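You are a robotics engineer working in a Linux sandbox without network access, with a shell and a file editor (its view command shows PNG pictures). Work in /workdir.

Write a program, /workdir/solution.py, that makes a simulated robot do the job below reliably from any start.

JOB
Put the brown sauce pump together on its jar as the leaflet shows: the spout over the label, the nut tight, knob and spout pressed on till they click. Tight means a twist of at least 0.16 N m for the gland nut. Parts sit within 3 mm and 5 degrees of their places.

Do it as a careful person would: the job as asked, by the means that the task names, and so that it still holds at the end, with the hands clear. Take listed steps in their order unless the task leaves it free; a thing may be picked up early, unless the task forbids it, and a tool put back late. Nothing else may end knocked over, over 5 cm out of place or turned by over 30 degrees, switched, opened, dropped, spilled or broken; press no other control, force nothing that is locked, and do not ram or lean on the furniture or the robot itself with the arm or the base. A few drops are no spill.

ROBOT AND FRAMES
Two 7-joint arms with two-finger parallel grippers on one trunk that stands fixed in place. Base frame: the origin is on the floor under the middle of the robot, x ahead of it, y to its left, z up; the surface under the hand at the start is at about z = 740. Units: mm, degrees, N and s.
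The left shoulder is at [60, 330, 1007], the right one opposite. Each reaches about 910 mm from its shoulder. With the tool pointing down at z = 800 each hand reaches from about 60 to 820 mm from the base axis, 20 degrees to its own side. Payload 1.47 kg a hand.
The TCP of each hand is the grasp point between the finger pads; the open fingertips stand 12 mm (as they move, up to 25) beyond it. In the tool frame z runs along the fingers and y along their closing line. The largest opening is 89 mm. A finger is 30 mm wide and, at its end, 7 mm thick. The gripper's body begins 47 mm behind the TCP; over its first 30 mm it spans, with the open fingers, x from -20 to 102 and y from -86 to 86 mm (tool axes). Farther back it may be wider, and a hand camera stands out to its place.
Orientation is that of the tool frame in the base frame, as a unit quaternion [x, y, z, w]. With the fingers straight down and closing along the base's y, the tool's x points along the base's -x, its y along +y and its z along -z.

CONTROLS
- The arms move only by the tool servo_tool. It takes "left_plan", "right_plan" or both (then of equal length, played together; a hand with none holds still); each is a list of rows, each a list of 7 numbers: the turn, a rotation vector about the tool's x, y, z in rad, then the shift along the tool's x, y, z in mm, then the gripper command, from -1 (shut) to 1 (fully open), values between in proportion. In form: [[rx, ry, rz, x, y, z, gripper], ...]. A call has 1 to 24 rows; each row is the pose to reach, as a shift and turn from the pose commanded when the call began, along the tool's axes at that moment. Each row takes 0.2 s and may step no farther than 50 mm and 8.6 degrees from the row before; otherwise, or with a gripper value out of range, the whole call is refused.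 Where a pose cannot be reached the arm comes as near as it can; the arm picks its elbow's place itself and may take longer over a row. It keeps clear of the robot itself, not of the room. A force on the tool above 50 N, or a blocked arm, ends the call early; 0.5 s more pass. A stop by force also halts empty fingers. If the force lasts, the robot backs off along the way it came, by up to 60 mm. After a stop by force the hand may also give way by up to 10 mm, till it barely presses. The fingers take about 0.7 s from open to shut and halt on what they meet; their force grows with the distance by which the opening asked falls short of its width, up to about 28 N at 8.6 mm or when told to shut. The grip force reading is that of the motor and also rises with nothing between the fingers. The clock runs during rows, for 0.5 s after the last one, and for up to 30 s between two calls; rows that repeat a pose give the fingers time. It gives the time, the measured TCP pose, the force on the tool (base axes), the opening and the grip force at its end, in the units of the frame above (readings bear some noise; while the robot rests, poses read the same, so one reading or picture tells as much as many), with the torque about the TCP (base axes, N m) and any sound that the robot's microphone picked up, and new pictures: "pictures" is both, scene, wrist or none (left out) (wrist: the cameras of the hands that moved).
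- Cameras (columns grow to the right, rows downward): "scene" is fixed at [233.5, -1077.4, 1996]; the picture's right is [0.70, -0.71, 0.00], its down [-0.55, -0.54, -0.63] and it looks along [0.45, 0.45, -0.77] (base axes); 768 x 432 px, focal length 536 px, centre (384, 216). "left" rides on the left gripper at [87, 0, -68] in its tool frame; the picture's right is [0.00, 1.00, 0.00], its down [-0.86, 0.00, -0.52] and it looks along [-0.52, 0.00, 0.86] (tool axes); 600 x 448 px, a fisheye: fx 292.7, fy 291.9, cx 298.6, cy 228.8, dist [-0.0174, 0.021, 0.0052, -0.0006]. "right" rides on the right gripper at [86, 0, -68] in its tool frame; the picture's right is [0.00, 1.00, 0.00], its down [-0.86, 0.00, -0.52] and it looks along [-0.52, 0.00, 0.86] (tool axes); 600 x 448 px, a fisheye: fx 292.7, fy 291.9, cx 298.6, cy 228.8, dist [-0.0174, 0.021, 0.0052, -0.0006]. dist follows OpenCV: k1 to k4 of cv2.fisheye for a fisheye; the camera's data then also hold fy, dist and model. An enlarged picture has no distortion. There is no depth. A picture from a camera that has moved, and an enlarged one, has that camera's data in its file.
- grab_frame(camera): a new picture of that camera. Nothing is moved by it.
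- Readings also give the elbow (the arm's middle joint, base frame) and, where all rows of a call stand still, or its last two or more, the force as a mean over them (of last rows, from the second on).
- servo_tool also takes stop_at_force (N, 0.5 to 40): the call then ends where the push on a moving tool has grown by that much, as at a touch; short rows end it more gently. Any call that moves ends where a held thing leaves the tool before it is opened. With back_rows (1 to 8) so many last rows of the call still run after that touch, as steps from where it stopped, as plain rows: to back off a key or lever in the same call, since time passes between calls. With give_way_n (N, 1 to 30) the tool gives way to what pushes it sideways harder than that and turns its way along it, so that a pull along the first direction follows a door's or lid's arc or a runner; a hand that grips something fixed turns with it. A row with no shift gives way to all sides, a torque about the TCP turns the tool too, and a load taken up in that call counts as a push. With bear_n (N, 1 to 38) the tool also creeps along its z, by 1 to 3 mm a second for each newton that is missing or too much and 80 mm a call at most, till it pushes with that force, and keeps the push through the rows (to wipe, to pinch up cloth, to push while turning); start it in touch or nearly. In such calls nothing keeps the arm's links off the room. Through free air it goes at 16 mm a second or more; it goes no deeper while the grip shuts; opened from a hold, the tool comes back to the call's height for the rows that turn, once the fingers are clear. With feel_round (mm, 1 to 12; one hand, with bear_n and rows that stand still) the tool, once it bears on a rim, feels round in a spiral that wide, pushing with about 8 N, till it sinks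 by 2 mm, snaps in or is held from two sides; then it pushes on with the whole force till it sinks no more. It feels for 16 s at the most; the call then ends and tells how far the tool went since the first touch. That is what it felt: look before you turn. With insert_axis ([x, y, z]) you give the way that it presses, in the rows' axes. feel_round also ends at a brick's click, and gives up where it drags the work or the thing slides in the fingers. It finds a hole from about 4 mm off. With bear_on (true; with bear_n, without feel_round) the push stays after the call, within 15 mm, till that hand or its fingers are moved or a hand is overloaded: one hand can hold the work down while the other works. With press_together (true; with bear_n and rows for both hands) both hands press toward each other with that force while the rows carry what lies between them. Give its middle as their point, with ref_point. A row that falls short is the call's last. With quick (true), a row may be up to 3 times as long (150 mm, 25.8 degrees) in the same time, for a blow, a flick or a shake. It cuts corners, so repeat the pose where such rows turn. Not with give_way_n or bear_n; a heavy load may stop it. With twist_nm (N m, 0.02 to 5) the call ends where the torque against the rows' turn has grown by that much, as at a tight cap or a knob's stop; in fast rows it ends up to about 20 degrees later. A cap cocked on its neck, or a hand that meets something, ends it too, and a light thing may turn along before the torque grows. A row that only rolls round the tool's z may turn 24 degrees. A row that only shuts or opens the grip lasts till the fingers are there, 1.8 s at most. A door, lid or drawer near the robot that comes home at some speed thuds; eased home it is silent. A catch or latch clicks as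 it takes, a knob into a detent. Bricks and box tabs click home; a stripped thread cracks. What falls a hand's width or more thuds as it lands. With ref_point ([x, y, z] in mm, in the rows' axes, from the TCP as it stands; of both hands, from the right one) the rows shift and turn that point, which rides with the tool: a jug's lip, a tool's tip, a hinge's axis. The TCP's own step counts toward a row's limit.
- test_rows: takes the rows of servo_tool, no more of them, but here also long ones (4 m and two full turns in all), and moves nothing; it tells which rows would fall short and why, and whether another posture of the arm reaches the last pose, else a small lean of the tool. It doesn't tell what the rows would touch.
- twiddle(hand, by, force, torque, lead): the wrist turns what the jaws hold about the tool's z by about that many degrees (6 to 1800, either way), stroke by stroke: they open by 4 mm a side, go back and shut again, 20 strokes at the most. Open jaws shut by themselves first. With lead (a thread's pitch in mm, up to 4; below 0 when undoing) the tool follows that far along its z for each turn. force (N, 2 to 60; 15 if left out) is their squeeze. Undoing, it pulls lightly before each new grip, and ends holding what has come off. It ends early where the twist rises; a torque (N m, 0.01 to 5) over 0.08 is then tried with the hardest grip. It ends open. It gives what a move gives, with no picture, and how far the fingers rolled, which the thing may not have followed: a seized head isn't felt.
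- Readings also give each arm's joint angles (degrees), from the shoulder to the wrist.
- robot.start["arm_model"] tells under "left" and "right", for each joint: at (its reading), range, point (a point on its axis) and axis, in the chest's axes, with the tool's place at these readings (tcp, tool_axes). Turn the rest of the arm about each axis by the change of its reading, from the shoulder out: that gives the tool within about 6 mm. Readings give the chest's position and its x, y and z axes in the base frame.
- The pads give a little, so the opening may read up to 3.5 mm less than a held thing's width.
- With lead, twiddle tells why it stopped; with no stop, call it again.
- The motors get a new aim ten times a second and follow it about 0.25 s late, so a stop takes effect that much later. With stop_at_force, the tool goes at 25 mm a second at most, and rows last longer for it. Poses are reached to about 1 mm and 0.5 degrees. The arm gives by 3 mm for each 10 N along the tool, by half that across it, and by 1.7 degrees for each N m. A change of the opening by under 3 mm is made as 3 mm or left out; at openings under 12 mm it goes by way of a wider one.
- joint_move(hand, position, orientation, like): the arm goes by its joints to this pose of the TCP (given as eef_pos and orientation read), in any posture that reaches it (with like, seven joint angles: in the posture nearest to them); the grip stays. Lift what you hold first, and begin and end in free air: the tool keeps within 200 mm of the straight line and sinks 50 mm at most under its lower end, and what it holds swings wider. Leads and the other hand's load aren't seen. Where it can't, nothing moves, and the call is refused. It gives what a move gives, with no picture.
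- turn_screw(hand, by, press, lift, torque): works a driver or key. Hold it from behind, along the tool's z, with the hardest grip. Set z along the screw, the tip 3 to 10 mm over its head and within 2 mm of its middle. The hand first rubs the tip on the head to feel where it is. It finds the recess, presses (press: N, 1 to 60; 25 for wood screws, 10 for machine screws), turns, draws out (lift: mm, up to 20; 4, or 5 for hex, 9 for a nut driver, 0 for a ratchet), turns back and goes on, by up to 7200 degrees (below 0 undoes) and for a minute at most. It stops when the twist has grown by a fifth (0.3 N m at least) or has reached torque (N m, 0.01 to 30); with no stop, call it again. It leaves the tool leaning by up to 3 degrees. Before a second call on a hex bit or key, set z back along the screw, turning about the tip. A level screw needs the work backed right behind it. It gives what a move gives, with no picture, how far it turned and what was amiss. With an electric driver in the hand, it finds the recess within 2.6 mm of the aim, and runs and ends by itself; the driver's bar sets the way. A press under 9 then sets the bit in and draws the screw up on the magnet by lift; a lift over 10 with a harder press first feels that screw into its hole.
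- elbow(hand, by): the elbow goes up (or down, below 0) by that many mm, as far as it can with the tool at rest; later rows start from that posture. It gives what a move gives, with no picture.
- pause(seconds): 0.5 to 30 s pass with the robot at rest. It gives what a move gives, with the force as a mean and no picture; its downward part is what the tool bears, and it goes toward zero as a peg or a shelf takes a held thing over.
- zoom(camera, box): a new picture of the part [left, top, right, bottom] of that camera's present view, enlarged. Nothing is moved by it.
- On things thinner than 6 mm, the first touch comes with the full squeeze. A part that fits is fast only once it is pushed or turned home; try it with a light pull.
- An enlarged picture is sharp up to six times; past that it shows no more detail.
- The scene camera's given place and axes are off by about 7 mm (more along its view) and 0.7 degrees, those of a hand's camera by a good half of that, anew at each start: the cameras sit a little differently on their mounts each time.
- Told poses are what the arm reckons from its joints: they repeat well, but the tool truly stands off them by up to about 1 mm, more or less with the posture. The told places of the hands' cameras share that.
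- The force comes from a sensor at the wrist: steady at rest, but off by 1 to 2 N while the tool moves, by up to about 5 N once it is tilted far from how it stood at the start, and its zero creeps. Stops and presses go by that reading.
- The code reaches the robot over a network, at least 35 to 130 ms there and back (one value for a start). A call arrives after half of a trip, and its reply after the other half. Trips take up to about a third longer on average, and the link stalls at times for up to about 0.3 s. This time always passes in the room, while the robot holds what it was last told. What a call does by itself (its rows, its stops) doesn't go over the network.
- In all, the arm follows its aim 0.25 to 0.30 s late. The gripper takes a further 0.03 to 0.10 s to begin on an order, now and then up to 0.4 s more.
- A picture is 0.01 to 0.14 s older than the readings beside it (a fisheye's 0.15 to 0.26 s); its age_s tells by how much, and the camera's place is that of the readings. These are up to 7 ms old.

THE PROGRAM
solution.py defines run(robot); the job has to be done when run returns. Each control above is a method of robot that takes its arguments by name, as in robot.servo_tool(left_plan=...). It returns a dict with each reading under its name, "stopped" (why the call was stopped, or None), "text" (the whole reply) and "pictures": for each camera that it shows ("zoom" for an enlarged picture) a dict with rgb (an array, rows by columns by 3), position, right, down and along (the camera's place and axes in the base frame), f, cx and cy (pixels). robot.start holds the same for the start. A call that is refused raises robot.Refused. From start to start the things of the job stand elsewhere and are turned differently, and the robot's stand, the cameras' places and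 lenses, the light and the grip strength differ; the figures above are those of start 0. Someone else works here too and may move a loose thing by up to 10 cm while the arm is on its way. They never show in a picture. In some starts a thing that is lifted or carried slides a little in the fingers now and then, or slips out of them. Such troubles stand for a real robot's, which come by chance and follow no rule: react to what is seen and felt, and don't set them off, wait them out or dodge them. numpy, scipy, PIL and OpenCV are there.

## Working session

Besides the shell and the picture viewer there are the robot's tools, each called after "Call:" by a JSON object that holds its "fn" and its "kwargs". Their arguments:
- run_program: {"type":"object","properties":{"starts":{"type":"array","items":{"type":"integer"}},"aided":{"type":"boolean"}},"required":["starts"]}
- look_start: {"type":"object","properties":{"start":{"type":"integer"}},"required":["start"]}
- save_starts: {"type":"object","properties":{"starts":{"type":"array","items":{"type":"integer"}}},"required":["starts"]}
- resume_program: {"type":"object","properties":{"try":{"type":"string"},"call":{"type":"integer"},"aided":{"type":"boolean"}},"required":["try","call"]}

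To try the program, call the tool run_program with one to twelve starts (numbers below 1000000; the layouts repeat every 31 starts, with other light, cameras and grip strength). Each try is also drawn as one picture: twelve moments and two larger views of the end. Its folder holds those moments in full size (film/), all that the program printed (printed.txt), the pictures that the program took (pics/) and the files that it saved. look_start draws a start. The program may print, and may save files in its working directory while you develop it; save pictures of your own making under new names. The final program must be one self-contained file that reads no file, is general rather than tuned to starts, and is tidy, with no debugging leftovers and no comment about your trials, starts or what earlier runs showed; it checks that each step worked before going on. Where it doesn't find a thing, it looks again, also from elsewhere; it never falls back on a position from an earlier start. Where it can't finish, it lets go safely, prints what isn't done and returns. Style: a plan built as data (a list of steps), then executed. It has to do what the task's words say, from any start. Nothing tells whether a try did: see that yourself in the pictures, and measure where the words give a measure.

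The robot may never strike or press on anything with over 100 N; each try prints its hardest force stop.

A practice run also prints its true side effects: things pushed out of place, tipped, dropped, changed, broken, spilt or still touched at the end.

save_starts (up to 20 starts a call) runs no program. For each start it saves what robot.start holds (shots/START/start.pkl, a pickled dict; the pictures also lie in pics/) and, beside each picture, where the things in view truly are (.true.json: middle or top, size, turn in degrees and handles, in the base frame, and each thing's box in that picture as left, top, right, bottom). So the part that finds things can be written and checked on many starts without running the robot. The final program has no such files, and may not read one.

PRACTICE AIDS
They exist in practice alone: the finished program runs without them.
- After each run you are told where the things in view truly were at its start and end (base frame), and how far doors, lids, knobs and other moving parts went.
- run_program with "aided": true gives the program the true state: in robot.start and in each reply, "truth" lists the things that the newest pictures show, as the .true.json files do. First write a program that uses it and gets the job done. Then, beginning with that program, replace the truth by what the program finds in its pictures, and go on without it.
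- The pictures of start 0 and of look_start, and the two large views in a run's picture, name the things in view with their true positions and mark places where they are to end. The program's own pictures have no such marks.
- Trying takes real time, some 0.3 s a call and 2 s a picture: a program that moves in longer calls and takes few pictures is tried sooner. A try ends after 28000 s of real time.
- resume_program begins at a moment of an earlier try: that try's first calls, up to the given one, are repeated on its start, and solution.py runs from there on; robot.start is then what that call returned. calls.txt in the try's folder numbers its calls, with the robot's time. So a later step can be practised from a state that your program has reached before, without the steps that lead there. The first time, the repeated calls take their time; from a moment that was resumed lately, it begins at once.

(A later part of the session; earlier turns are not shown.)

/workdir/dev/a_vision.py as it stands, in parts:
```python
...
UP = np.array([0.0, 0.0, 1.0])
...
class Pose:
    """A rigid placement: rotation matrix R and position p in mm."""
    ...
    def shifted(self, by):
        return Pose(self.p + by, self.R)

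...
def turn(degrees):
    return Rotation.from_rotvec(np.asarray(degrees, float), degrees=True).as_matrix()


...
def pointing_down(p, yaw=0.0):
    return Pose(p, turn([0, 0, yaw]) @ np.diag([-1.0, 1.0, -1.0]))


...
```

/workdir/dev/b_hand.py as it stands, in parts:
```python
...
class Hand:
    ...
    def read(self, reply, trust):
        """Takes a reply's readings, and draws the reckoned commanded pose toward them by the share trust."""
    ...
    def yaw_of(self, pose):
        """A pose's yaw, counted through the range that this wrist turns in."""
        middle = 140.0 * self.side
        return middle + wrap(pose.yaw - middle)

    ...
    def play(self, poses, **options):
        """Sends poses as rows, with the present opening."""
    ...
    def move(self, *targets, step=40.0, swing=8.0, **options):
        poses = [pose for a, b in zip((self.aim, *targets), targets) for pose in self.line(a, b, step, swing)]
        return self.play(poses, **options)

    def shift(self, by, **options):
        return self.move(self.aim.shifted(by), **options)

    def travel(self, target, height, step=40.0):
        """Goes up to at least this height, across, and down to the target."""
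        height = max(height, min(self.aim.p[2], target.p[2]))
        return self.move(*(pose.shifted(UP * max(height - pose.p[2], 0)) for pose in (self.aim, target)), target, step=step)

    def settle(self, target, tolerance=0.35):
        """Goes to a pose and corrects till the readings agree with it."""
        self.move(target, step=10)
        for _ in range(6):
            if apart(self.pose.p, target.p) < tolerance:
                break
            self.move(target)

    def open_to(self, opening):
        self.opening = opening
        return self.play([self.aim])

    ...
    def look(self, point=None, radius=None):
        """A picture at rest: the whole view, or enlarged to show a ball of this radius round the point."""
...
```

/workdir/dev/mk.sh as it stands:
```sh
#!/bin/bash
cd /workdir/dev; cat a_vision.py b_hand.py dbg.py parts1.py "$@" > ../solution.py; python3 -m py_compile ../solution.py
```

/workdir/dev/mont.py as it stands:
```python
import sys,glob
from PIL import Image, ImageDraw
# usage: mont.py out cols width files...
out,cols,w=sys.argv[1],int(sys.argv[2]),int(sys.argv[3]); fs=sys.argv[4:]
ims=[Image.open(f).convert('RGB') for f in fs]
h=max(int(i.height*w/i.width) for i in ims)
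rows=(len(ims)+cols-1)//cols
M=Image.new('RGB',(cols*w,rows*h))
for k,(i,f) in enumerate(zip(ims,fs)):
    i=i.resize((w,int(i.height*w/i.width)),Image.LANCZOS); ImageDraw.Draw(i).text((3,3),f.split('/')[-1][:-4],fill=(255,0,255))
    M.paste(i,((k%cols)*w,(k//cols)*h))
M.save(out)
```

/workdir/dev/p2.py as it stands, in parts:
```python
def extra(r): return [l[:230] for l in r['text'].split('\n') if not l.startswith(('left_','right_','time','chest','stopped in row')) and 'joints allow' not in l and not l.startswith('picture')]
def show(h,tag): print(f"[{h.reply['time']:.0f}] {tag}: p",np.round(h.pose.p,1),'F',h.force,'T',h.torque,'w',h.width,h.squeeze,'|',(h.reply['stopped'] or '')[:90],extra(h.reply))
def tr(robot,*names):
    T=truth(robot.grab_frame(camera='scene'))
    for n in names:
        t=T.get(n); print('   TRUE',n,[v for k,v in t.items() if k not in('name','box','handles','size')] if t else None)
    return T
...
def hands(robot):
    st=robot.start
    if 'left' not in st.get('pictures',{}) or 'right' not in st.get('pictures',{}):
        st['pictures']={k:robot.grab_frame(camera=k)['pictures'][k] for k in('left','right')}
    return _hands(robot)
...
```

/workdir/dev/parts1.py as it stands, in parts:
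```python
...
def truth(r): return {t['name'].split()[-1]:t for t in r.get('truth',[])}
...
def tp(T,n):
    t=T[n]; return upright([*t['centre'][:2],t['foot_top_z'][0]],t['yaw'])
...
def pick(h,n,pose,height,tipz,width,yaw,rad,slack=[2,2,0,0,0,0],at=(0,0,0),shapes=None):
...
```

Call:
{"fn": "resume_program", "kwargs": {"try": "runs/011_start0", "call": 184, "aided": true}}

```text
start 0: the program ran to its end; ended at 284 s after 60 calls; force stops 0; side effects: pump nut is still touched; picture: runs/012_start0/film.png
truly, at the start (base frame, mm): brown sauce jar middle [571.0, 136.0, 787.0], turned 135.0 degrees; sauce pump lid middle [647.0, 371.0, 774.0], turned -92.0 degrees; barrel seal middle [467.0, -86.0, 765.0], turned -76.0 degrees; pump barrel middle [448.0, 404.0, 797.0], turned 165.0 degrees; valve ball middle [511.0, 345.0, 774.0], turned -92.0 degrees; pump spring middle [594.0, -183.0, 790.0], turned -76.0 degrees; pump plunger middle [682.0, -162.0, 795.0], turned -76.0 degrees; rod guide middle [484.0, -154.0, 768.0], turned -76.0 degrees; gland nut middle [545.0, -87.0, 780.0], turned -76.0 degrees; plunger knob middle [505.0, -219.0, 774.0], turned -76.0 degrees; pump spout middle [630.0, -61.0, 784.0], turned -76.0 degrees; blue peg board middle [581.0, -130.0, 761.0], turned -76.0 degrees; blue drying board middle [602.0, 392.0, 754.0], turned -92.0 degrees
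truly, at the end (base frame, mm): brown sauce jar middle [379.0, 40.0, 787.0], turned -120.0 degrees; sauce pump lid middle [381.0, 41.0, 841.0], turned -120.0 degrees; barrel seal middle [400.0, 30.0, 852.0], turned -76.0 degrees; pump barrel middle [399.0, 30.0, 815.0], turned 165.0 degrees; pump plunger middle [400.0, 30.0, 873.0], turned -97.0 degrees; rod guide middle [349.0, 35.0, 850.0], turned 8.0 degrees; gland nut middle [399.0, 31.0, 876.0], turned -76.0 degrees; plunger knob middle [505.0, -219.0, 774.0], turned -76.0 degrees; pump spout middle [630.0, -61.0, 784.0], turned -76.0 degrees; blue peg board middle [581.0, -130.0, 761.0], turned -76.0 degrees; blue drying board middle [602.0, 392.0, 754.0], turned -92.0 degrees
   TRUE lid [[381.0, 41.0, 841.0], -120.0, 0, [827.0, 855.0]]
   fit guide pick [ 484.67 -154.44  760.  ] yaw -76.0 tilt 0.0 sup 0.99 n 118 d [ 0.67 -0.44  0.  ]
[233] grip guide: p [ 484.8 -154.   793.6] F [0.4 0.2 0.1] T [-0.04  0.06  0.01] w 25.6 27.6 |  []
[236] lifted: p [ 484.8 -154.4  960.4] F [-0.1  0.7  0.4] T [-0.1  -0.02  0.  ] w 25.6 27.8 |  []
   fit guide held [ 486.46 -155.26  925.84] yaw -76.0 tilt 0.3 sup 1.00 n 116 d [ 1.79 -0.62 -0.46]
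   fit lid right [380.7   40.99 827.  ] yaw -120.3 tilt 0.0 sup 0.71 n 566 d [-0.3  -0.01  0.  ]
   fit rod guide [400.91  29.31 874.2 ] yaw -0.0 tilt 2.1 sup 0.88 n 95 d [ 1.21 -0.59  1.2 ]
   rod top [399.3307121   30.31191623 924.16518668] neck [399.70271997  29.90869657 855.        ]
[251] guide on: p [397.9  32.4 956.5] F [0.  0.6 0.3] T [-0.11  0.01  0.01] w 25.6 27.4 | stopped in row 5 (right hand): the force on the tool changed by as much as was asked; the  []
[397.62865711  31.56487898 958.22127379]
   TRUE plunger [[400.0, 30.0, 873.0], -97.0, 0, [824.0, 923.0]]
[253] guide down: p [397.8  31.9 956.5] F [0.4 0.2 0.2] T [-0.05  0.06  0.01] w 25.6 27.5 | stopped in row 3 (right hand): the force on the tool changed by as much as was asked; the  []
[397.99480255  31.15365638 899.75608711]
   TRUE guide [[349.0, 35.0, 850.0], 8.0, 90, [833.0, 867.0]]
   TRUE plunger [[400.0, 30.0, 873.0], -97.0, 0, [824.0, 923.0]]
   fit nut pick [544.95 -87.57 760.  ] yaw -76.0 tilt 0.0 sup 0.95 n 239 d [-0.05 -0.57  0.  ]
[267] grip nut: p [544.8 -87.7 806.8] F [-0.3  0.5 -0.2] T [-0.11 -0.03  0.01] w 48.8 27.8 |  []
[270] lifted: p [544.7 -88.3 959.6] F [ 0.2  0.2 -0.9] T [-0.03  0.04  0.01] w 48.8 27.8 |  []
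   fit nut held [546.11 -89.57 913.09] yaw -76.0 tilt 2.9 sup 0.81 n 226 d [ 1.87 -1.47 -0.41]
[279] nut over: p [399.7  29.9 940.3] F [ 0.1  0.2 -0.5] T [-0.04  0.03  0.01] w 48.8 28.1 |  []
[283] nut down: p [399.9  30.3 902.7] F [0.6 0.3 0. ] T [-0.05  0.05  0.02] w 48.8 27.4 | stopped in row 15 (right hand): the force on the tool changed by as much as was asked; the []
   TRUE nut [[399.0, 31.0, 876.0], -76.0, 3, [854.0, 898.0]]
   TRUE plunger [[400.0, 30.0, 873.0], -97.0, 0, [824.0, 923.0]]
```

```bash
cd /workdir/runs/012_start0; ls pics | grep zoom.png | tr '\n' ' '; python3 ../../dev/mont.py /tmp/m.png 4 380 ov001*.png ov002*.png ov004*.png $(ls pics/*zoom.png | sed -n 5p) ov005*.png ov006*.png $(ls pics/*zoom.png | tail -2)
```

```text
221_zoom.png 230_zoom.png 233_zoom.png 235_zoom.png 244_zoom.png 255_zoom.png 267_zoom.png 274_zoom.png 278_zoom.png 
```

View /tmp/m.png

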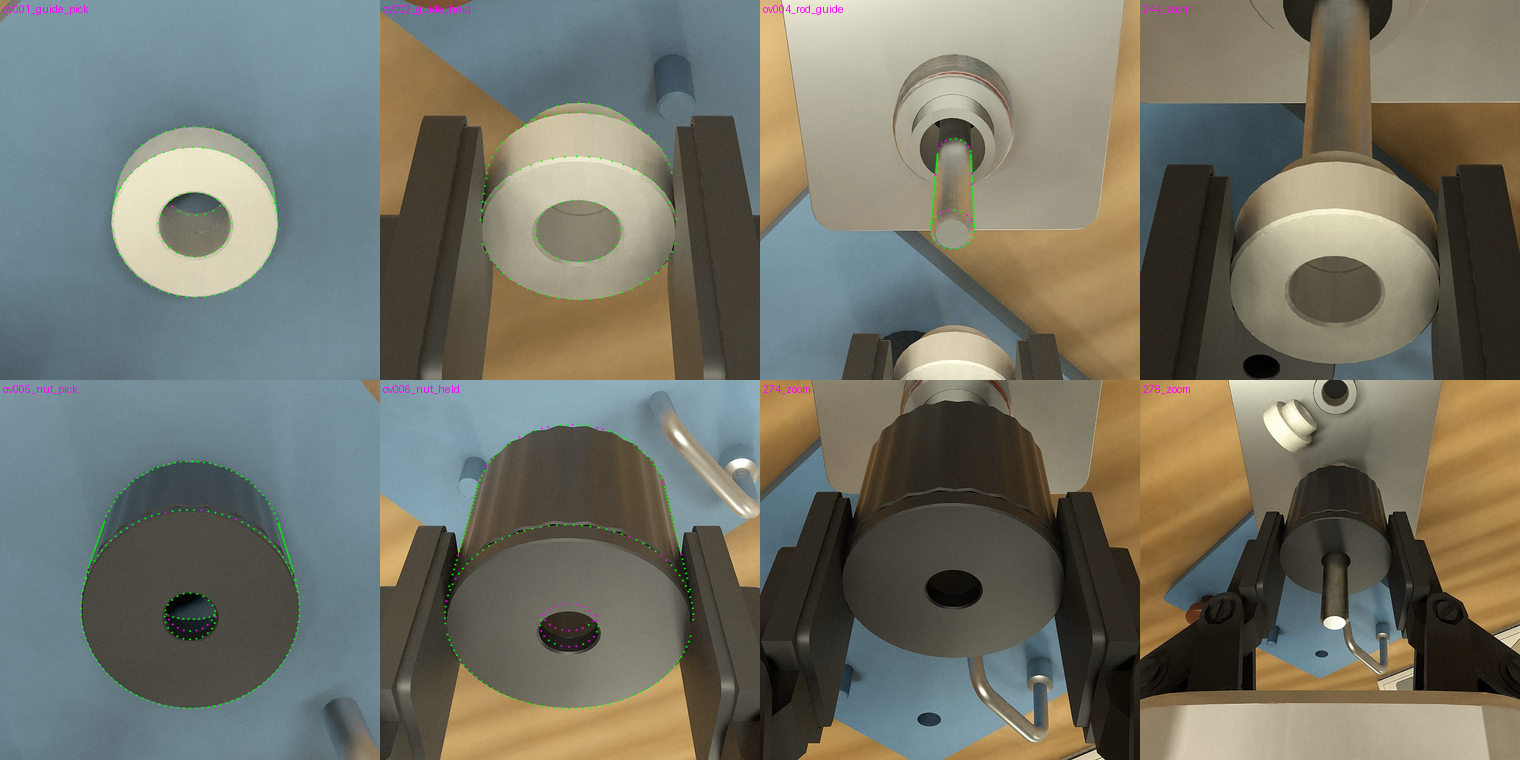

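```bash
cd /workdir; awk '$2>128 && $2<134 || $2>179 && $2<184' runs/011_start0/calls.txt; echo; awk '$2>247 && $2<253' runs/012_start0/calls.txt
cat > dev/e10.py <<'EOF'
def run(robot):
    L,R=hands(robot); h=L if L.squeeze>10 else R
    base=h.aim; show(h,'base')
    for off in ([0,0],[1.5,0],[-1.5,0],[0,2],[-2,-2]):
        h.settle(base.shifted([*off,0]))
        h.move(h.aim.shifted(-UP*12),step=2,stop_at_force=2); show(h,f'{off} touch')
        if h.reply['stopped']:
            h.play([h.aim],bear_n=5,feel_round=4); show(h,'  felt'); print('     ',h.reply['text'][-330:].replace('\n',' | '))
        h.move(Pose([*h.aim.p[:2],base.p[2]],h.aim.R),step=8,stop_at_force=8)
        T=truth(robot.grab_frame(camera='scene')); print('     ',[(n,T[n]['centre'],T[n]['tilt']) for n in ('barrel','spring','guide','plunger') if n in T and abs(T[n]['centre'][1]-30)<30])
EOF
dev/mk.sh p2.py e10.py
```

```text
97 128.2 s servo_tool
98 129.1 s servo_tool
99 130.2 s pause
100 130.3 s zoom
101 131.6 s servo_tool
102 132.7 s servo_tool
103 133.7 s servo_tool
143 179.8 s servo_tool
144 180.6 s servo_tool
145 181.7 s pause
146 181.8 s zoom
147 183.1 s servo_tool

209 247.2 s servo_tool
210 248.0 s servo_tool
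211 249.1 s pause
212 249.2 s zoom
213 250.9 s servo_tool
214 251.0 s grab_frame
215 252.1 s servo_tool
```

Call:
{"fn": "resume_program", "kwargs": {"try": "runs/011_start0", "call": 145, "aided": true}}

```text
start 0: the program ran to its end; ended at 266 s after 36 calls; force stops 0; side effects: pump spring is still touched; picture: runs/013_start0/film.png
truly, at the start (base frame, mm): brown sauce jar middle [571.0, 136.0, 787.0], turned 135.0 degrees; sauce pump lid middle [647.0, 371.0, 774.0], turned -92.0 degrees; barrel seal middle [467.0, -86.0, 765.0], turned -76.0 degrees; pump barrel middle [448.0, 404.0, 797.0], turned 165.0 degrees; valve ball middle [511.0, 345.0, 774.0], turned -92.0 degrees; pump spring middle [594.0, -183.0, 790.0], turned -76.0 degrees; pump plunger middle [682.0, -162.0, 795.0], turned -76.0 degrees; rod guide middle [484.0, -154.0, 768.0], turned -76.0 degrees; gland nut middle [545.0, -87.0, 780.0], turned -76.0 degrees; plunger knob middle [505.0, -219.0, 774.0], turned -76.0 degrees; pump spout middle [630.0, -61.0, 784.0], turned -76.0 degrees; blue peg board middle [581.0, -130.0, 761.0], turned -76.0 degrees; blue drying board middle [602.0, 392.0, 754.0], turned -92.0 degrees
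truly, at the end (base frame, mm): brown sauce jar middle [379.0, 41.0, 787.0], turned -120.0 degrees; sauce pump lid middle [379.0, 39.0, 841.0], turned -120.0 degrees; barrel seal middle [398.0, 28.0, 852.0], turned -72.0 degrees; pump barrel middle [398.0, 27.0, 815.0], turned 177.0 degrees; pump spring middle [399.0, 27.0, 906.0], turned -66.0 degrees; pump plunger middle [682.0, -162.0, 795.0], turned -76.0 degrees; rod guide middle [484.0, -154.0, 768.0], turned -76.0 degrees; gland nut middle [545.0, -87.0, 780.0], turned -76.0 degrees; plunger knob middle [505.0, -219.0, 774.0], turned -76.0 degrees; pump spout middle [630.0, -61.0, 784.0], turned -76.0 degrees; blue peg board middle [581.0, -130.0, 761.0], turned -76.0 degrees; blue drying board middle [602.0, 392.0, 754.0], turned -92.0 degrees
 27.7 | stopped in row 4 (right hand): the force on the tool changed by as much as was asked; the  []
[232]   felt: p [398.4  29.8 898.1] F [0.2 0.9 0.3] T [-0.11  0.02  0.01] w 17.6 27.5 | stopped in row 1 (right hand): it sank and bears again, or is held from two sides; the com ['the right tool went since the first touch: [0.3, -0.4, -39.4]']
      turn about the tool's z of: [320.0, -70.0] | the right tool went since the first touch: [0.3, -0.4, -39.4] | chest position: [0.1, -0.2, 1006.9] | chest axes: [[1.0, 0.0, 0.0], [0.0, 1.0, 0.0], [0.0, 0.0, 1.0]] | stopped in row 1 (right hand): it sank and bears again, or is held from two sides; the commanded pose is now the measured one
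      [('barrel', [397.0, 31.0, 815.0], 0), ('spring', [398.0, 30.0, 906.0], 2)]
[236] [0, 2] touch: p [399.5  32.1 938.2] F [0.4 0.3 0. ] T [-0.05  0.05  0.01] w 17.6 27.9 | stopped in row 4 (right hand): the force on the tool changed by as much as was asked; the  []
[245]   felt: p [397.3  31.  898.1] F [0.3 0.2 0. ] T [-0.06 -0.01  0.01] w 17.6 28.3 | stopped in row 1 (right hand): it sank and bears again, or is held from two sides; the com ['the right tool went since the first touch: [-2.2, -1.5, -39.9]']
      urn about the tool's z of: [320.0, -70.0] | the right tool went since the first touch: [-2.2, -1.5, -39.9] | chest position: [0.1, -0.2, 1006.9] | chest axes: [[1.0, 0.0, 0.0], [0.0, 1.0, 0.0], [0.0, 0.0, 1.0]] | stopped in row 1 (right hand): it sank and bears again, or is held from two sides; the commanded pose is now the measured one
      [('barrel', [396.0, 31.0, 815.0], 0), ('spring', [396.0, 31.0, 906.0], 2)]
[252] [-2, -2] touch: p [397.2  27.6 938.2] F [ 0.   0.2 -0.6] T [-0.04  0.01  0.  ] w 17.6 27.9 | stopped in row 3 (right hand): the force on the tool changed by as much as was asked; the  []
[264]   felt: p [399.9  25.5 898.3] F [-0.1  0.1  0.1] T [-0.02 -0.02  0.01] w 17.6 28.1 | stopped in row 1 (right hand): it sank and bears again, or is held from two sides; the com ['the right tool went since the first touch: [2.5, -2.5, -39.7]']
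      turn about the tool's z of: [320.0, -60.0] | the right tool went since the first touch: [2.5, -2.5, -39.7] | chest position: [0.1, -0.2, 1006.9] | chest axes: [[1.0, 0.0, 0.0], [0.0, 1.0, 0.0], [0.0, 0.0, 1.0]] | stopped in row 1 (right hand): it sank and bears again, or is held from two sides; the commanded pose is now the measured one
      [('barrel', [398.0, 27.0, 815.0], 0), ('spring', [399.0, 27.0, 906.0], 3)]
```

Call:
{"fn": "resume_program", "kwargs": {"try": "runs/012_start0", "call": 211, "aided": true}}

```text
start 0: the program ran to its end; ended at 338 s after 28 calls; force stops 0; side effects: pump guide is still touched; picture: runs/014_start0/film.png
truly, at the start (base frame, mm): brown sauce jar middle [571.0, 136.0, 787.0], turned 135.0 degrees; sauce pump lid middle [647.0, 371.0, 774.0], turned -92.0 degrees; barrel seal middle [467.0, -86.0, 765.0], turned -76.0 degrees; pump barrel middle [448.0, 404.0, 797.0], turned 165.0 degrees; valve ball middle [511.0, 345.0, 774.0], turned -92.0 degrees; pump spring middle [594.0, -183.0, 790.0], turned -76.0 degrees; pump plunger middle [682.0, -162.0, 795.0], turned -76.0 degrees; rod guide middle [484.0, -154.0, 768.0], turned -76.0 degrees; gland nut middle [545.0, -87.0, 780.0], turned -76.0 degrees; plunger knob middle [505.0, -219.0, 774.0], turned -76.0 degrees; pump spout middle [630.0, -61.0, 784.0], turned -76.0 degrees; blue peg board middle [581.0, -130.0, 761.0], turned -76.0 degrees; blue drying board middle [602.0, 392.0, 754.0], turned -92.0 degrees
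truly, at the end (base frame, mm): brown sauce jar middle [379.0, 40.0, 787.0], turned -120.0 degrees; sauce pump lid middle [381.0, 41.0, 841.0], turned -120.0 degrees; barrel seal middle [400.0, 30.0, 852.0], turned -76.0 degrees; pump barrel middle [399.0, 30.0, 815.0], turned 164.0 degrees; pump plunger middle [399.0, 30.0, 873.0], turned -97.0 degrees; rod guide middle [395.0, 28.0, 934.0], turned -76.0 degrees; gland nut middle [545.0, -87.0, 780.0], turned -76.0 degrees; plunger knob middle [505.0, -219.0, 774.0], turned -76.0 degrees; pump spout middle [630.0, -61.0, 784.0], turned -76.0 degrees; blue peg board middle [581.0, -130.0, 761.0], turned -76.0 degrees; blue drying board middle [602.0, 392.0, 754.0], turned -92.0 degrees
99.0, 32.0, 936.0], 1), ('plunger', [399.0, 30.0, 873.0], 0)]
[279] [-1.5, 0] touch: p [396.8  31.7 956.6] F [-0.1  0.3 -0.2] T [-0.05 -0.01  0.01] w 25.6 28.2 | stopped in row 5 (right hand): the force on the tool changed by as much as was asked; the  []
[296]   felt: p [397.1  30.9 956.4] F [0.1 0.7 4.8] T [-0.1   0.    0.01] w 25.6 27.5 |  ['the right tool went since the first touch: [0.1, -1.0, 0.0]']
      ght_joint angles: [76.5, 6.1, -30.6, 112.5, 3.2, 62.5, -104.6] | right_elbow: [104.1, -261.8, 1294.0] | right joints allow a turn about the tool's z of: [280.0, -70.0] | the right tool went since the first touch: [0.1, -1.0, 0.0] | chest position: [0.0, -0.2, 1006.9] | chest axes: [[1.0, 0.0, 0.0001], [0.0, 1.0, 0.0], [-0.0001, 0.0, 1.0]]
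      [('barrel', [399.0, 30.0, 815.0], 0), ('guide', [396.0, 30.0, 934.0], 1), ('plunger', [399.0, 30.0, 873.0], 0)]
[299] [0, 2] touch: p [397.2  33.1 956.4] F [ 0.1  0.2 -0.2] T [-0.04  0.03  0.01] w 25.6 28.3 | stopped in row 5 (right hand): the force on the tool changed by as much as was asked; the  []
[317]   felt: p [397.7  33.  956.3] F [-0.4  0.3  4.5] T [-0.07 -0.02  0.01] w 25.6 28.1 |  ['the right tool went since the first touch: [-0.3, -0.9, -0.1]']
      t_joint angles: [73.9, 6.1, -27.7, 112.3, 2.9, 62.2, -104.4] | right_elbow: [105.0, -263.0, 1292.9] | right joints allow a turn about the tool's z of: [280.0, -70.0] | the right tool went since the first touch: [-0.3, -0.9, -0.1] | chest position: [0.0, -0.2, 1006.9] | chest axes: [[1.0, 0.0, 0.0001], [0.0, 1.0, 0.0], [-0.0001, 0.0, 1.0]]
      [('barrel', [399.0, 30.0, 815.0], 0), ('guide', [397.0, 33.0, 934.0], 1), ('plunger', [399.0, 30.0, 873.0], 0)]
[320] [-2, -2] touch: p [395.6  29.7 956.3] F [-0.4  0.5  0. ] T [-0.1  -0.04  0.01] w 25.6 28.2 | stopped in row 5 (right hand): the force on the tool changed by as much as was asked; the  []
[337]   felt: p [395.1  28.7 956.3] F [0.  0.5 4.1] T [-0.01 -0.01  0.02] w 25.6 27.6 |  ['the right tool went since the first touch: [-1.1, -1.0, 0.0]']
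      ht_joint angles: [71.6, 5.0, -25.2, 113.4, 1.7, 62.0, -103.8] | right_elbow: [104.0, -268.0, 1295.2] | right joints allow a turn about the tool's z of: [280.0, -70.0] | the right tool went since the first touch: [-1.1, -1.0, 0.0] | chest position: [0.0, -0.2, 1006.9] | chest axes: [[1.0, 0.0, 0.0001], [0.0, 1.0, 0.0], [-0.0001, 0.0, 1.0]]
      [('barrel', [399.0, 30.0, 815.0], 0), ('guide', [395.0, 28.0, 934.0], 2), ('plunger', [399.0, 30.0, 873.0], 0)]
```

```bash
cd /workdir; for r in 013 014; do grep -v "^      [a-z_ ]*.*chest" runs/${r}_start0/printed.txt | sed 's/T \[[^]]*\]//; s/stopped in row . (right hand)://' | cut -c1-230; done
```

```text
[182] base: p [399.5  30.1 940.3] F [ 0.3  0.2 -0.2]  w 18.0 27.8 |  []
[184] [0, 0] touch: p [399.5  30.2 938.6] F [0.2 0.2 0. ]  w 18.0 28.2 |  the force on the tool changed by as much as was asked; the  []
[202]   felt: p [401.9  31.1 898.9] F [0.2 0.6 0.3]  w 17.6 27.8 |  it sank and bears again, or is held from two sides; the com ['the right tool went since the first touch: [2.3, 1.0, -39.9]']
      [('barrel', [399.0, 31.0, 815.0], 0), ('spring', [400.0, 31.0, 905.0], 4)]
[207] [1.5, 0] touch: p [401.5  30.4 937.7] F [0.4 0.5 0.3]  w 17.6 28.4 |  the force on the tool changed by as much as was asked; the  []
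[214]   felt: p [398.9  31.1 898.2] F [-0.1  0.5  0.7]  w 17.6 28.2 |  it sank and bears again, or is held from two sides; the com ['the right tool went since the first touch: [-2.6, 0.8, -39.7]']
      [('barrel', [398.0, 32.0, 815.0], 0), ('spring', [398.0, 32.0, 906.0], 2)]
[223] [-1.5, 0] touch: p [397.9  30.3 937.7] F [0.  0.2 0.1]  w 17.6 27.7 |  the force on the tool changed by as much as was asked; the  []
[232]   felt: p [398.4  29.8 898.1] F [0.2 0.9 0.3]  w 17.6 27.5 |  it sank and bears again, or is held from two sides; the com ['the right tool went since the first touch: [0.3, -0.4, -39.4]']
      [('barrel', [397.0, 31.0, 815.0], 0), ('spring', [398.0, 30.0, 906.0], 2)]
[236] [0, 2] touch: p [399.5  32.1 938.2] F [0.4 0.3 0. ]  w 17.6 27.9 |  the force on the tool changed by as much as was asked; the  []
[245]   felt: p [397.3  31.  898.1] F [0.3 0.2 0. ]  w 17.6 28.3 |  it sank and bears again, or is held from two sides; the com ['the right tool went since the first touch: [-2.2, -1.5, -39.9]']
      [('barrel', [396.0, 31.0, 815.0], 0), ('spring', [396.0, 31.0, 906.0], 2)]
[252] [-2, -2] touch: p [397.2  27.6 938.2] F [ 0.   0.2 -0.6]  w 17.6 27.9 |  the force on the tool changed by as much as was asked; the  []
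[264]   felt: p [399.9  25.5 898.3] F [-0.1  0.1  0.1]  w 17.6 28.1 |  it sank and bears again, or is held from two sides; the com ['the right tool went since the first touch: [2.5, -2.5, -39.7]']
      [('barrel', [398.0, 27.0, 815.0], 0), ('spring', [399.0, 27.0, 906.0], 3)]
[249] base: p [398.   31.5 961.5] F [ 0.1  0.  -0.4]  w 25.6 27.8 |  []
[252] [0, 0] touch: p [398.2  31.9 956.7] F [-0.1  0.4  0.2]  w 25.6 27.3 |  the force on the tool changed by as much as was asked; the  []
[269]   felt: p [397.6  31.1 956.4] F [0.1 0.4 4.2]  w 25.6 27.6 |  ['the right tool went since the first touch: [-0.5, -0.5, 0.0]']
      [('barrel', [399.0, 30.0, 815.0], 0), ('guide', [396.0, 31.0, 934.0], 0), ('plunger', [399.0, 30.0, 873.0], 0)]
[274] [1.5, 0] touch: p [399.6  31.5 948.6] F [ 0.   0.1 -0.3]  w 25.6 27.9 |  []
      [('barrel', [399.0, 30.0, 815.0], 0), ('guide', [399.0, 32.0, 936.0], 1), ('plunger', [399.0, 30.0, 873.0], 0)]
[279] [-1.5, 0] touch: p [396.8  31.7 956.6] F [-0.1  0.3 -0.2]  w 25.6 28.2 |  the force on the tool changed by as much as was asked; the  []
[296]   felt: p [397.1  30.9 956.4] F [0.1 0.7 4.8]  w 25.6 27.5 |  ['the right tool went since the first touch: [0.1, -1.0, 0.0]']
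      [('barrel', [399.0, 30.0, 815.0], 0), ('guide', [396.0, 30.0, 934.0], 1), ('plunger', [399.0, 30.0, 873.0], 0)]
[299] [0, 2] touch: p [397.2  33.1 956.4] F [ 0.1  0.2 -0.2]  w 25.6 28.3 |  the force on the tool changed by as much as was asked; the  []
[317]   felt: p [397.7  33.  956.3] F [-0.4  0.3  4.5]  w 25.6 28.1 |  ['the right tool went since the first touch: [-0.3, -0.9, -0.1]']
      [('barrel', [399.0, 30.0, 815.0], 0), ('guide', [397.0, 33.0, 934.0], 1), ('plunger', [399.0, 30.0, 873.0], 0)]
[320] [-2, -2] touch: p [395.6  29.7 956.3] F [-0.4  0.5  0. ]  w 25.6 28.2 |  the force on the tool changed by as much as was asked; the  []
[337]   felt: p [395.1  28.7 956.3] F [0.  0.5 4.1]  w 25.6 27.6 |  ['the right tool went since the first touch: [-1.1, -1.0, 0.0]']
      [('barrel', [399.0, 30.0, 815.0], 0), ('guide', [395.0, 28.0, 934.0], 2), ('plunger', [399.0, 30.0, 873.0], 0)]
```

```bash
cd /workdir; awk '$2>268 && $2<276' runs/014_start0/calls.txt
cat > dev/e11.py <<'EOF'
def run(robot):
    L,R=hands(robot); T=tr(robot,'lid','guide'); lid=tp(T,'lid')
    R.move(Pose([400.3,30,915],R.aim.R),step=5,stop_at_force=4); show(R,'guide mid')
    R.move(Pose([400,30,897],R.aim.R),step=2,stop_at_force=4); show(R,'guide down')
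    R.open_to(36); R.shift(UP*80); tr(robot,'guide','plunger')
    hold=pick(R,'nut',tp(T,'nut'),40.3,24,50,-30,45)
    R.travel(pointing_down([400,30,1000],-30),1000)
    R.move(pointing_down([400,30,945],-30),step=8,stop_at_force=3); R.settle(pointing_down([400,30,942],-30)); show(R,'nut over')
    R.move(pointing_down([400,30,880],-30),step=3,stop_at_force=3); show(R,'nut down'); tr(robot,'nut','plunger')
    for k in range(3):
        R.read(robot.twiddle(hand='right',by=720,lead=3,torque=0.25),1.0); R.opening=R.width; show(R,'twiddle'); print(R.reply['text'][-400:]); tr(robot,'nut','lid','jar')
        if R.reply['stopped']: break
    R.look(lid([0,22,50]),60)
EOF
dev/mk.sh p2.py e11.py
```

```text
216 269.0 s servo_tool
217 269.9 s servo_tool
218 270.0 s grab_frame
219 270.9 s servo_tool
220 271.9 s servo_tool
221 273.9 s servo_tool
222 275.2 s servo_tool
223 275.3 s grab_frame
```

Call:
{"fn": "resume_program", "kwargs": {"try": "runs/014_start0", "call": 221, "aided": true}}

```text
start 0: the program ran to its end; ended at 385 s after 28 calls; force stops 0; side effects: none; picture: runs/015_start0/film.png
truly, at the start (base frame, mm): brown sauce jar middle [571.0, 136.0, 787.0], turned 135.0 degrees; sauce pump lid middle [647.0, 371.0, 774.0], turned -92.0 degrees; barrel seal middle [467.0, -86.0, 765.0], turned -76.0 degrees; pump barrel middle [448.0, 404.0, 797.0], turned 165.0 degrees; valve ball middle [511.0, 345.0, 774.0], turned -92.0 degrees; pump spring middle [594.0, -183.0, 790.0], turned -76.0 degrees; pump plunger middle [682.0, -162.0, 795.0], turned -76.0 degrees; rod guide middle [484.0, -154.0, 768.0], turned -76.0 degrees; gland nut middle [545.0, -87.0, 780.0], turned -76.0 degrees; plunger knob middle [505.0, -219.0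, 774.0], turned -76.0 degrees; pump spout middle [630.0, -61.0, 784.0], turned -76.0 degrees; blue peg board middle [581.0, -130.0, 761.0], turned -76.0 degrees; blue drying board middle [602.0, 392.0, 754.0], turned -92.0 degrees
truly, at the end (base frame, mm): brown sauce jar middle [379.0, 43.0, 787.0], turned -127.0 degrees; sauce pump lid middle [379.0, 42.0, 841.0], turned -126.0 degrees; barrel seal middle [397.0, 29.0, 852.0], turned -82.0 degrees; pump barrel middle [396.0, 29.0, 815.0], turned 158.0 degrees; pump plunger middle [397.0, 29.0, 873.0], turned -102.0 degrees; rod guide middle [396.0, 30.0, 874.0], turned -79.0 degrees; gland nut middle [397.0, 29.0, 867.0], turned -77.0 degrees; plunger knob middle [505.0, -219.0, 774.0], turned -76.0 degrees; pump spout middle [630.0, -61.0, 784.0], turned -76.0 degrees; blue peg board middle [581.0, -130.0, 761.0], turned -76.0 degrees; blue drying board middle [602.0, 392.0, 754.0], turned -92.0 degrees
T [-0.08  0.01  0.01] w 25.6 27.8 | stopped in row 7 (right hand): the force on the tool changed by as much as was asked; the  []
   TRUE guide [[400.0, 30.0, 874.0], -77.0, 0, [866.0, 882.0]]
   TRUE plunger [[399.0, 30.0, 873.0], -97.0, 0, [824.0, 923.0]]
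   fit nut pick [545.08 -87.83 760.  ] yaw -76.0 tilt 0.0 sup 0.96 n 238 d [ 0.08 -0.83  0.  ]
[290] grip nut: p [545.  -87.8 807.3] F [-0.3 -0.1 -0.3] T [-0.01 -0.03  0.01] w 48.8 27.9 |  []
[293] lifted: p [543.8 -87.4 959.8] F [-0.1  0.1 -0.8] T [-0.03  0.    0.01] w 48.4 27.6 |  []
[298] nut over: p [400.2  30.2 941.9] F [ 0.4  0.2 -0.5] T [-0.05  0.06  0.02] w 48.4 27.2 |  []
[303] nut down: p [400.   29.9 893.8] F [0.3 0.1 0. ] T [0.   0.04 0.01] w 48.4 27.3 | stopped in row 18 (right hand): the force on the tool changed by as much as was asked; the []
   TRUE nut [[400.0, 30.0, 873.0], -75.0, 0, [853.0, 893.0]]
   TRUE plunger [[399.0, 31.0, 873.0], -97.0, 0, [824.0, 923.0]]
[346] twiddle: p [398.4  29.3 889.8] F [ 0.1  0.1 -0.8] T [-0.02  0.03  0.02] w 72.8 0.0 |  ['fingers rolled: 720.0', 'strokes: 5']
.004, 0.002]
right_force: [0.1, 0.1, -0.8]
right_mean force: [0.42, -0.03, -0.56]
right_wrist_torque: [-0.02, 0.03, 0.02]
right_grip_width: 72.8
right_grip_force: 0.0
right_joint angles: [78.8, 11.3, -33.3, 118.6, 7.2, 52.1, 71.3]
right_elbow: [107.9, -237.0, 1285.9]
chest position: [0.1, -0.2, 1006.9]
chest axes: [[1.0, 0.0, 0.0], [0.0, 1.0, 0.0], [0.0, 0.0, 1.0]]
fingers rolled: 720.0
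strokes: 5
   TRUE nut [[397.0, 30.0, 869.0], -75.0, 0, [849.0, 889.0]]
   TRUE lid [[379.0, 41.0, 841.0], -121.0, 0, [827.0, 855.0]]
   TRUE jar [[379.0, 41.0, 787.0], -120.0, 0, [740.0, 835.0]]
[384] twiddle: p [396.8  29.2 888.9] F [ 0.   0.4 -0.6] T [-0.08  0.    0.01] w 72.8 0.0 | the twist at the wrist rose to the torque asked for ['fingers rolled: 353.0', 'strokes: 5', 'stopped: the twist at the wrist rose to the torque asked for']
 [-0.06, 0.47, -0.58]
right_wrist_torque: [-0.08, 0.0, 0.01]
right_grip_width: 72.8
right_grip_force: 0.0
right_joint angles: [76.4, 10.7, -30.2, 119.2, 5.2, 51.5, 16.9]
right_elbow: [108.9, -239.8, 1287.0]
chest position: [0.1, -0.2, 1006.9]
chest axes: [[1.0, 0.0, 0.0], [0.0, 1.0, 0.0], [0.0, 0.0, 1.0]]
fingers rolled: 353.0
strokes: 5
stopped: the twist at the wrist rose to the torque asked for
   TRUE nut [[397.0, 29.0, 867.0], -77.0, 0, [847.0, 887.0]]
   TRUE lid [[379.0, 42.0, 841.0], -126.0, 0, [827.0, 855.0]]
   TRUE jar [[379.0, 43.0, 787.0], -127.0, 0, [740.0, 835.0]]
```

```bash
cd /workdir; awk '$2>300' runs/015_start0/calls.txt
cat > dev/e12.py <<'EOF'
def run(robot):
    L,R=hands(robot); R.opening=70
    def yawto(y): R.move(pointing_down(R.aim.p,y),swing=20)
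    print(R.yaw_of(R.aim))
    for stroke in range(4):
        yawto(-20); R.open_to(0); show(R,'gripped')
        for k in range(12 if stroke else 2):
            n=1 if stroke else 8
            R.play([R.aim*Pose(R=turn([0,0,15*(i+1)])) for i in range(n)]+[R.aim*Pose(R=turn([0,0,15*n]))],bear_n=15)
            T=truth(robot.grab_frame(camera='scene')) if abs(R.torque[2])>0.05 else None
            print(stroke,'yaw %.0f z %.1f'%(R.yaw_of(R.pose),R.pose.p[2]),R.force,R.torque[2],R.reply['stopped'],extra(R.reply),T and (T['nut']['yaw'],T['nut']['foot_top_z'][0],T['jar']['yaw']))
            if 'crack' in R.reply['text'] or abs(R.torque[2])>0.9: return
        R.open_to(70)
EOF
dev/mk.sh p2.py e12.py
```

```text
242 302.7 s servo_tool
243 302.8 s grab_frame
244 346.4 s twiddle
245 346.5 s grab_frame
246 384.0 s twiddle
247 384.1 s grab_frame
248 385.2 s pause
249 385.3 s zoom
```

Call:
{"fn": "resume_program", "kwargs": {"try": "runs/015_start0", "call": 244, "aided": true}}

```text
start 0: the program ran to its end; ended at 418 s after 82 calls; force stops 0; side effects: pump plunger is still touched; picture: runs/016_start0/film.png
truly, at the start (base frame, mm): brown sauce jar middle [571.0, 136.0, 787.0], turned 135.0 degrees; sauce pump lid middle [647.0, 371.0, 774.0], turned -92.0 degrees; barrel seal middle [467.0, -86.0, 765.0], turned -76.0 degrees; pump barrel middle [448.0, 404.0, 797.0], turned 165.0 degrees; valve ball middle [511.0, 345.0, 774.0], turned -92.0 degrees; pump spring middle [594.0, -183.0, 790.0], turned -76.0 degrees; pump plunger middle [682.0, -162.0, 795.0], turned -76.0 degrees; rod guide middle [484.0, -154.0, 768.0], turned -76.0 degrees; gland nut middle [545.0, -87.0, 780.0], turned -76.0 degrees; plunger knob middle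 [505.0, -219.0, 774.0], turned -76.0 degrees; pump spout middle [630.0, -61.0, 784.0], turned -76.0 degrees; blue peg board middle [581.0, -130.0, 761.0], turned -76.0 degrees; blue drying board middle [602.0, 392.0, 754.0], turned -92.0 degrees
truly, at the end (base frame, mm): brown sauce jar middle [394.0, 52.0, 787.0], turned -163.0 degrees; sauce pump lid middle [394.0, 52.0, 841.0], turned -165.0 degrees; pump plunger middle [399.0, 31.0, 873.0], turned -121.0 degrees; gland nut middle [400.0, 31.0, 867.0], turned -121.0 degrees; plunger knob middle [505.0, -219.0, 774.0], turned -76.0 degrees; pump spout middle [630.0, -61.0, 784.0], turned -76.0 degrees; blue peg board middle [581.0, -130.0, 761.0], turned -76.0 degrees; blue drying board middle [602.0, 392.0, 754.0], turned -92.0 degrees
84.2 [-4.2 -3.7 14.6] 0.05 None [] None
1 yaw -95 z 884.2 [-3.3 -4.5 13.3] 0.04 None [] None
1 yaw -110 z 884.1 [-4.7 -4.9 15. ] 0.03 None [] None
1 yaw -125 z 884.0 [-4.4 -5.2 15.4] 0.17 None [] (-60.0, 847.0, -120.0)
1 yaw -140 z 881.5 [ 0.5 -0.7  9.2] 0.2 None [] (-65.0, 847.0, -120.0)
1 yaw -154 z 881.0 [-1.5 -2.5 14. ] 0.59 None [] (-77.0, 847.0, -120.0)
1 yaw -170 z 877.7 [ 0.7 -2.6  9.4] 0.39 None [] (-78.0, 847.0, -121.0)
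1 yaw -185 z 876.3 [-0.3 -7.  15. ] 0.4 None [] (-78.0, 847.0, -121.0)
1 yaw -199 z 876.2 [-1.9 -0.4 13. ] 0.81 None [] (-88.0, 847.0, -131.0)
[382] gripped: p [397.1  31.  876.1] F [-9.2 -4.5 16.9] T [-0.31 -0.25 -0.08] w 50.0 28.1 |  []
2 yaw -35 z 876.2 [-4.1  1.3 13. ] 0.38 None [] (-88.0, 847.0, -131.0)
2 yaw -50 z 876.3 [-2.9  1.7 14.9] 0.64 None [] (-93.0, 847.0, -135.0)
2 yaw -65 z 876.2 [-1.   1.9 14.1] 0.47 None [] (-95.0, 847.0, -138.0)
2 yaw -81 z 876.3 [-1.4  1.8 16.1] 0.47 None [] (-96.0, 847.0, -138.0)
2 yaw -95 z 876.3 [ 1.2  1.6 15.1] 0.55 None [] (-97.0, 847.0, -139.0)
2 yaw -111 z 876.1 [ 0.8  1.1 15.3] 0.19 None [] (-97.0, 847.0, -140.0)
2 yaw -125 z 876.2 [ 2.4  2.  14. ] 0.63 None [] (-98.0, 847.0, -141.0)
2 yaw -141 z 876.3 [ 1.6 -0.1 15.6] 0.19 None [] (-99.0, 847.0, -141.0)
2 yaw -156 z 876.2 [ 2.3 -0.5 14.3] 0.65 None [] (-100.0, 847.0, -142.0)
2 yaw -171 z 876.4 [ 1.  -2.5 17. ] 0.21 None [] (-100.0, 847.0, -142.0)
2 yaw -186 z 876.2 [ 0.6 -4.6 15.9] 0.7 None [] (-101.0, 847.0, -144.0)
2 yaw -201 z 876.4 [ 1.3 -4.7 16.1] 0.29 None [] (-101.0, 847.0, -144.0)
[402] gripped: p [398.5  31.3 876.3] F [-6.9 -4.  17.5] T [-0.26 -0.11 -0.08] w 49.2 27.2 |  []
3 yaw -34 z 876.1 [-2.8  0.7 12.2] 0.68 None [] (-105.0, 847.0, -148.0)
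3 yaw -49 z 876.1 [-1.   1.4 14.2] 0.68 None [] (-113.0, 847.0, -155.0)
3 yaw -65 z 876.2 [-0.6  2.4 14.4] 0.23 None [] (-113.0, 847.0, -155.0)
3 yaw -79 z 876.2 [ 0.9  1.8 15.2] 0.73 None [] (-117.0, 847.0, -160.0)
3 yaw -94 z 876.2 [ 2.3  2.7 15.1] 0.4 None [] (-118.0, 847.0, -160.0)
3 yaw -109 z 876.2 [ 2.6  0.5 15.3] 0.81 None [] (-119.0, 847.0, -161.0)
3 yaw -125 z 876.0 [ 2.3  0.6 15.2] 0.4 None [] (-119.0, 847.0, -161.0)
3 yaw -139 z 876.2 [ 3.  -0.8 15.3] 0.71 None [] (-119.0, 847.0, -161.0)
3 yaw -155 z 876.2 [ 2.7 -1.3 15.5] 0.38 None [] (-119.0, 847.0, -161.0)
3 yaw -169 z 876.3 [ 0.3 -4.3 17. ] 0.68 None [] (-121.0, 847.0, -163.0)
3 yaw -184 z 876.3 [ 1.6 -3.3 15.4] 0.43 None [] (-121.0, 847.0, -163.0)
3 yaw -199 z 876.3 [ 0.8 -4.6 16.3] 0.75 None [] (-121.0, 847.0, -163.0)
```

```bash
cd /workdir; cut -c1-200 runs/016_start0/printed.txt | head -14
```

```text
-210.27267667498643
[351] gripped: p [399.   29.3 896.2] F [ 0.2  0.5 -0.3] T [-0.09  0.04  0.02] w 50.0 28.2 |  []
0 yaw -140 z 894.3 [-5.3 -5.8 13.8] 0.04 None [] None
0 yaw -260 z 893.1 [-5.5 -6.3 14.9] 0.03 None [] None
[362] gripped: p [399.6  29.9 884.7] F [ 0.1  0.4 -0.3] T [-0.06  0.02  0.01] w 49.6 28.2 |  []
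1 yaw -35 z 884.5 [-4.5 -5.4 15.8] 0.05 None [] None
1 yaw -50 z 884.4 [-4.1 -3.9 15. ] 0.04 None [] None
1 yaw -65 z 884.3 [-3.6 -4.6 14.9] 0.03 None [] None
1 yaw -80 z 884.2 [-4.2 -3.7 14.6] 0.05 None [] None
1 yaw -95 z 884.2 [-3.3 -4.5 13.3] 0.04 None [] None
1 yaw -110 z 884.1 [-4.7 -4.9 15. ] 0.03 None [] None
1 yaw -125 z 884.0 [-4.4 -5.2 15.4] 0.17 None [] (-60.0, 847.0, -120.0)
1 yaw -140 z 881.5 [ 0.5 -0.7  9.2] 0.2 None [] (-65.0, 847.0, -120.0)
1 yaw -154 z 881.0 [-1.5 -2.5 14. ] 0.59 None [] (-77.0, 847.0, -120.0)
```

```bash
cd /workdir; cat > dev/e13.py <<'EOF'
def run(robot):
    L,R=hands(robot); R.opening=70; show(R,'start')
    R.play([R.aim]); show(R,'null')
    R.shift(UP*90); show(R,'up'); T=tr(robot,'plunger','knob','spout','lid')
    hold=pick(R,'knob',tp(T,'knob'),28,13,38,-30,35)
    R.look((R.pose*hold).p,35)
    c=np.array(T['plunger']['centre'][:2])+[0.7,-0.3]
    R.travel(pointing_down([*c,975],-30),1000); R.settle(pointing_down([*c,963],-30)); R.look([*c,923],35)
    R.move(pointing_down([*c,930],-30),step=2,stop_at_force=2); show(R,'touch'); tr(robot,'knob','plunger')
    for k in range(14):
        R.shift(-UP*4,step=2); show(R,'push')
        if 'click' in R.reply['text'] or R.force[2]>35: break
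    tr(robot,'knob','plunger')
    R.move(pointing_down([*c,950],-30),step=5); show(R,'back');tr(robot,'knob','plunger')
    R.open_to(54); R.shift(UP*60); tr(robot,'knob','plunger')
    R.look([*c,920],60)
EOF
dev/mk.sh p2.py e13.py
```

```text
(no output)
```

Call:
{"fn": "resume_program", "kwargs": {"try": "runs/015_start0", "call": 246, "aided": true}}

```text
start 0: the program ran to its end; ended at 438 s after 46 calls; force stops 0; side effects: none; picture: runs/017_start0/film.png
truly, at the start (base frame, mm): brown sauce jar middle [571.0, 136.0, 787.0], turned 135.0 degrees; sauce pump lid middle [647.0, 371.0, 774.0], turned -92.0 degrees; barrel seal middle [467.0, -86.0, 765.0], turned -76.0 degrees; pump barrel middle [448.0, 404.0, 797.0], turned 165.0 degrees; valve ball middle [511.0, 345.0, 774.0], turned -92.0 degrees; pump spring middle [594.0, -183.0, 790.0], turned -76.0 degrees; pump plunger middle [682.0, -162.0, 795.0], turned -76.0 degrees; rod guide middle [484.0, -154.0, 768.0], turned -76.0 degrees; gland nut middle [545.0, -87.0, 780.0], turned -76.0 degrees; plunger knob middle [505.0, -219.0, 774.0], turned -76.0 degrees; pump spout middle [630.0, -61.0, 784.0], turned -76.0 degrees; blue peg board middle [581.0, -130.0, 761.0], turned -76.0 degrees; blue drying board middle [602.0, 392.0, 754.0], turned -92.0 degrees
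truly, at the end (base frame, mm): brown sauce jar middle [380.0, 42.0, 787.0], turned -124.0 degrees; sauce pump lid middle [380.0, 40.0, 841.0], turned -124.0 degrees; pump plunger middle [397.0, 28.0, 873.0], turned -102.0 degrees; rod guide middle [397.0, 28.0, 874.0], turned -81.0 degrees; gland nut middle [398.0, 28.0, 867.0], turned -79.0 degrees; plunger knob middle [397.0, 28.0, 925.0], turned -78.0 degrees; pump spout middle [630.0, -61.0, 784.0], turned -76.0 degrees; blue drying board middle [602.0, 392.0, 754.0], turned -92.0 degrees; blue peg board middle [581.0, -130.0, 761.0], turned -76.0 degrees
, -61.0, 784.0], -76.0, 9, [739.0, 829.0]]
   TRUE lid [[380.0, 41.0, 841.0], -123.0, 0, [827.0, 855.0]]
   fit knob pick [ 505.58 -218.95  760.  ] yaw -76.0 tilt 0.0 sup 0.99 n 89 d [0.58 0.05 0.  ]
[400] grip knob: p [ 505.3 -218.9  797.8] F [ 0.2  0.2 -0.4] T [-0.07  0.05  0.02] w 37.6 27.9 |  []
[403] lifted: p [ 504.7 -218.2  959.3] F [ 0.1  0.5 -0.9] T [-0.08  0.03  0.02] w 37.6 28.1 |  []
[414] touch: p [398.7  29.1 950.2] F [0.2 0.3 0.3] T [-0.08  0.06  0.02] w 37.6 27.8 | stopped in row 9 (right hand): the force on the tool changed by as much as was asked; the  []
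   TRUE knob [[399.0, 29.0, 926.0], -76.0, 0, [912.0, 941.0]]
   TRUE plunger [[398.0, 29.0, 874.0], -100.0, 0, [824.0, 923.0]]
[415] push: p [399.1  29.4 950. ] F [-0.1 -0.2  6.4] T [-0.14  0.08  0.02] w 37.6 28.5 |  []
[416] push: p [399.7  29.7 949.7] F [-1.  -1.  12.2] T [-0.24  0.08  0.02] w 37.6 27.9 |  []
[417] push: p [399.7  29.6 948.6] F [-2.2 -2.2 16.2] T [-0.32  0.19  0.03] w 37.6 28.4 |  ['heard: snap']
[418] push: p [400.1  29.9 948.2] F [-3.8 -4.1 22.2] T [-0.36  0.21  0.04] w 37.6 27.9 |  []
[420] push: p [400.6  30.3 947.5] F [-5.  -5.8 28.1] T [-0.27  0.19  0.03] w 37.6 27.7 |  []
[421] push: p [400.6  30.7 943.1] F [-4.5 -5.9 26.7] T [-0.22  0.07  0.03] w 37.2 27.9 |  []
[422] push: p [400.9  30.8 939.8] F [-3.7 -4.4 27.1] T [-0.12  0.07  0.01] w 37.2 27.0 |  []
[424] push: p [401.3  30.9 935.9] F [-4.2 -4.2 26.3] T [-0.16  0.04  0.02] w 37.2 27.1 |  []
[425] push: p [401.2  31.  931.4] F [-3.6 -5.7 26.4] T [-0.09  0.04  0.02] w 36.9 27.0 |  []
[426] push: p [401.5  31.1 927.3] F [-3.2 -5.5 26.9] T [-0.04  0.05  0.02] w 36.9 26.9 |  []
[427] push: p [401.5  31.2 923.4] F [-2.4 -2.8 25.2] T [-0.01 -0.01  0.01] w 36.4 25.7 |  []
[429] push: p [399.   29.2 908. ] F [-1.4 -1.8 11.2] T [-0.23  0.08  0.01] w 35.2 22.4 |  []
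[430] push: p [399.2  29.4 907.9] F [-2.7 -2.8 17.4] T [-0.3   0.16  0.01] w 35.2 22.9 |  []
[431] push: p [399.3  29.4 907.8] F [-5.6 -5.7 24.7] T [-0.38  0.21  0.01] w 35.2 22.6 |  []
   TRUE knob [[398.0, 30.0, 925.0], -76.0, 1, [911.0, 940.0]]
   TRUE plunger [[399.0, 30.0, 874.0], -100.0, 0, [824.0, 923.0]]
[434] back: p [396.4  27.2 941.4] F [ 0.3  0.4 -4.9] T [ 0.03 -0.04  0.01] w 35.2 22.4 |  []
   TRUE knob [[395.0, 28.0, 960.0], -76.0, 1, [945.0, 974.0]]
   TRUE plunger [[396.0, 27.0, 908.0], -100.0, 1, [858.0, 958.0]]
   TRUE knob [[397.0, 28.0, 925.0], -78.0, 0, [911.0, 939.0]]
   TRUE plunger [[397.0, 28.0, 873.0], -102.0, 0, [824.0, 923.0]]
```

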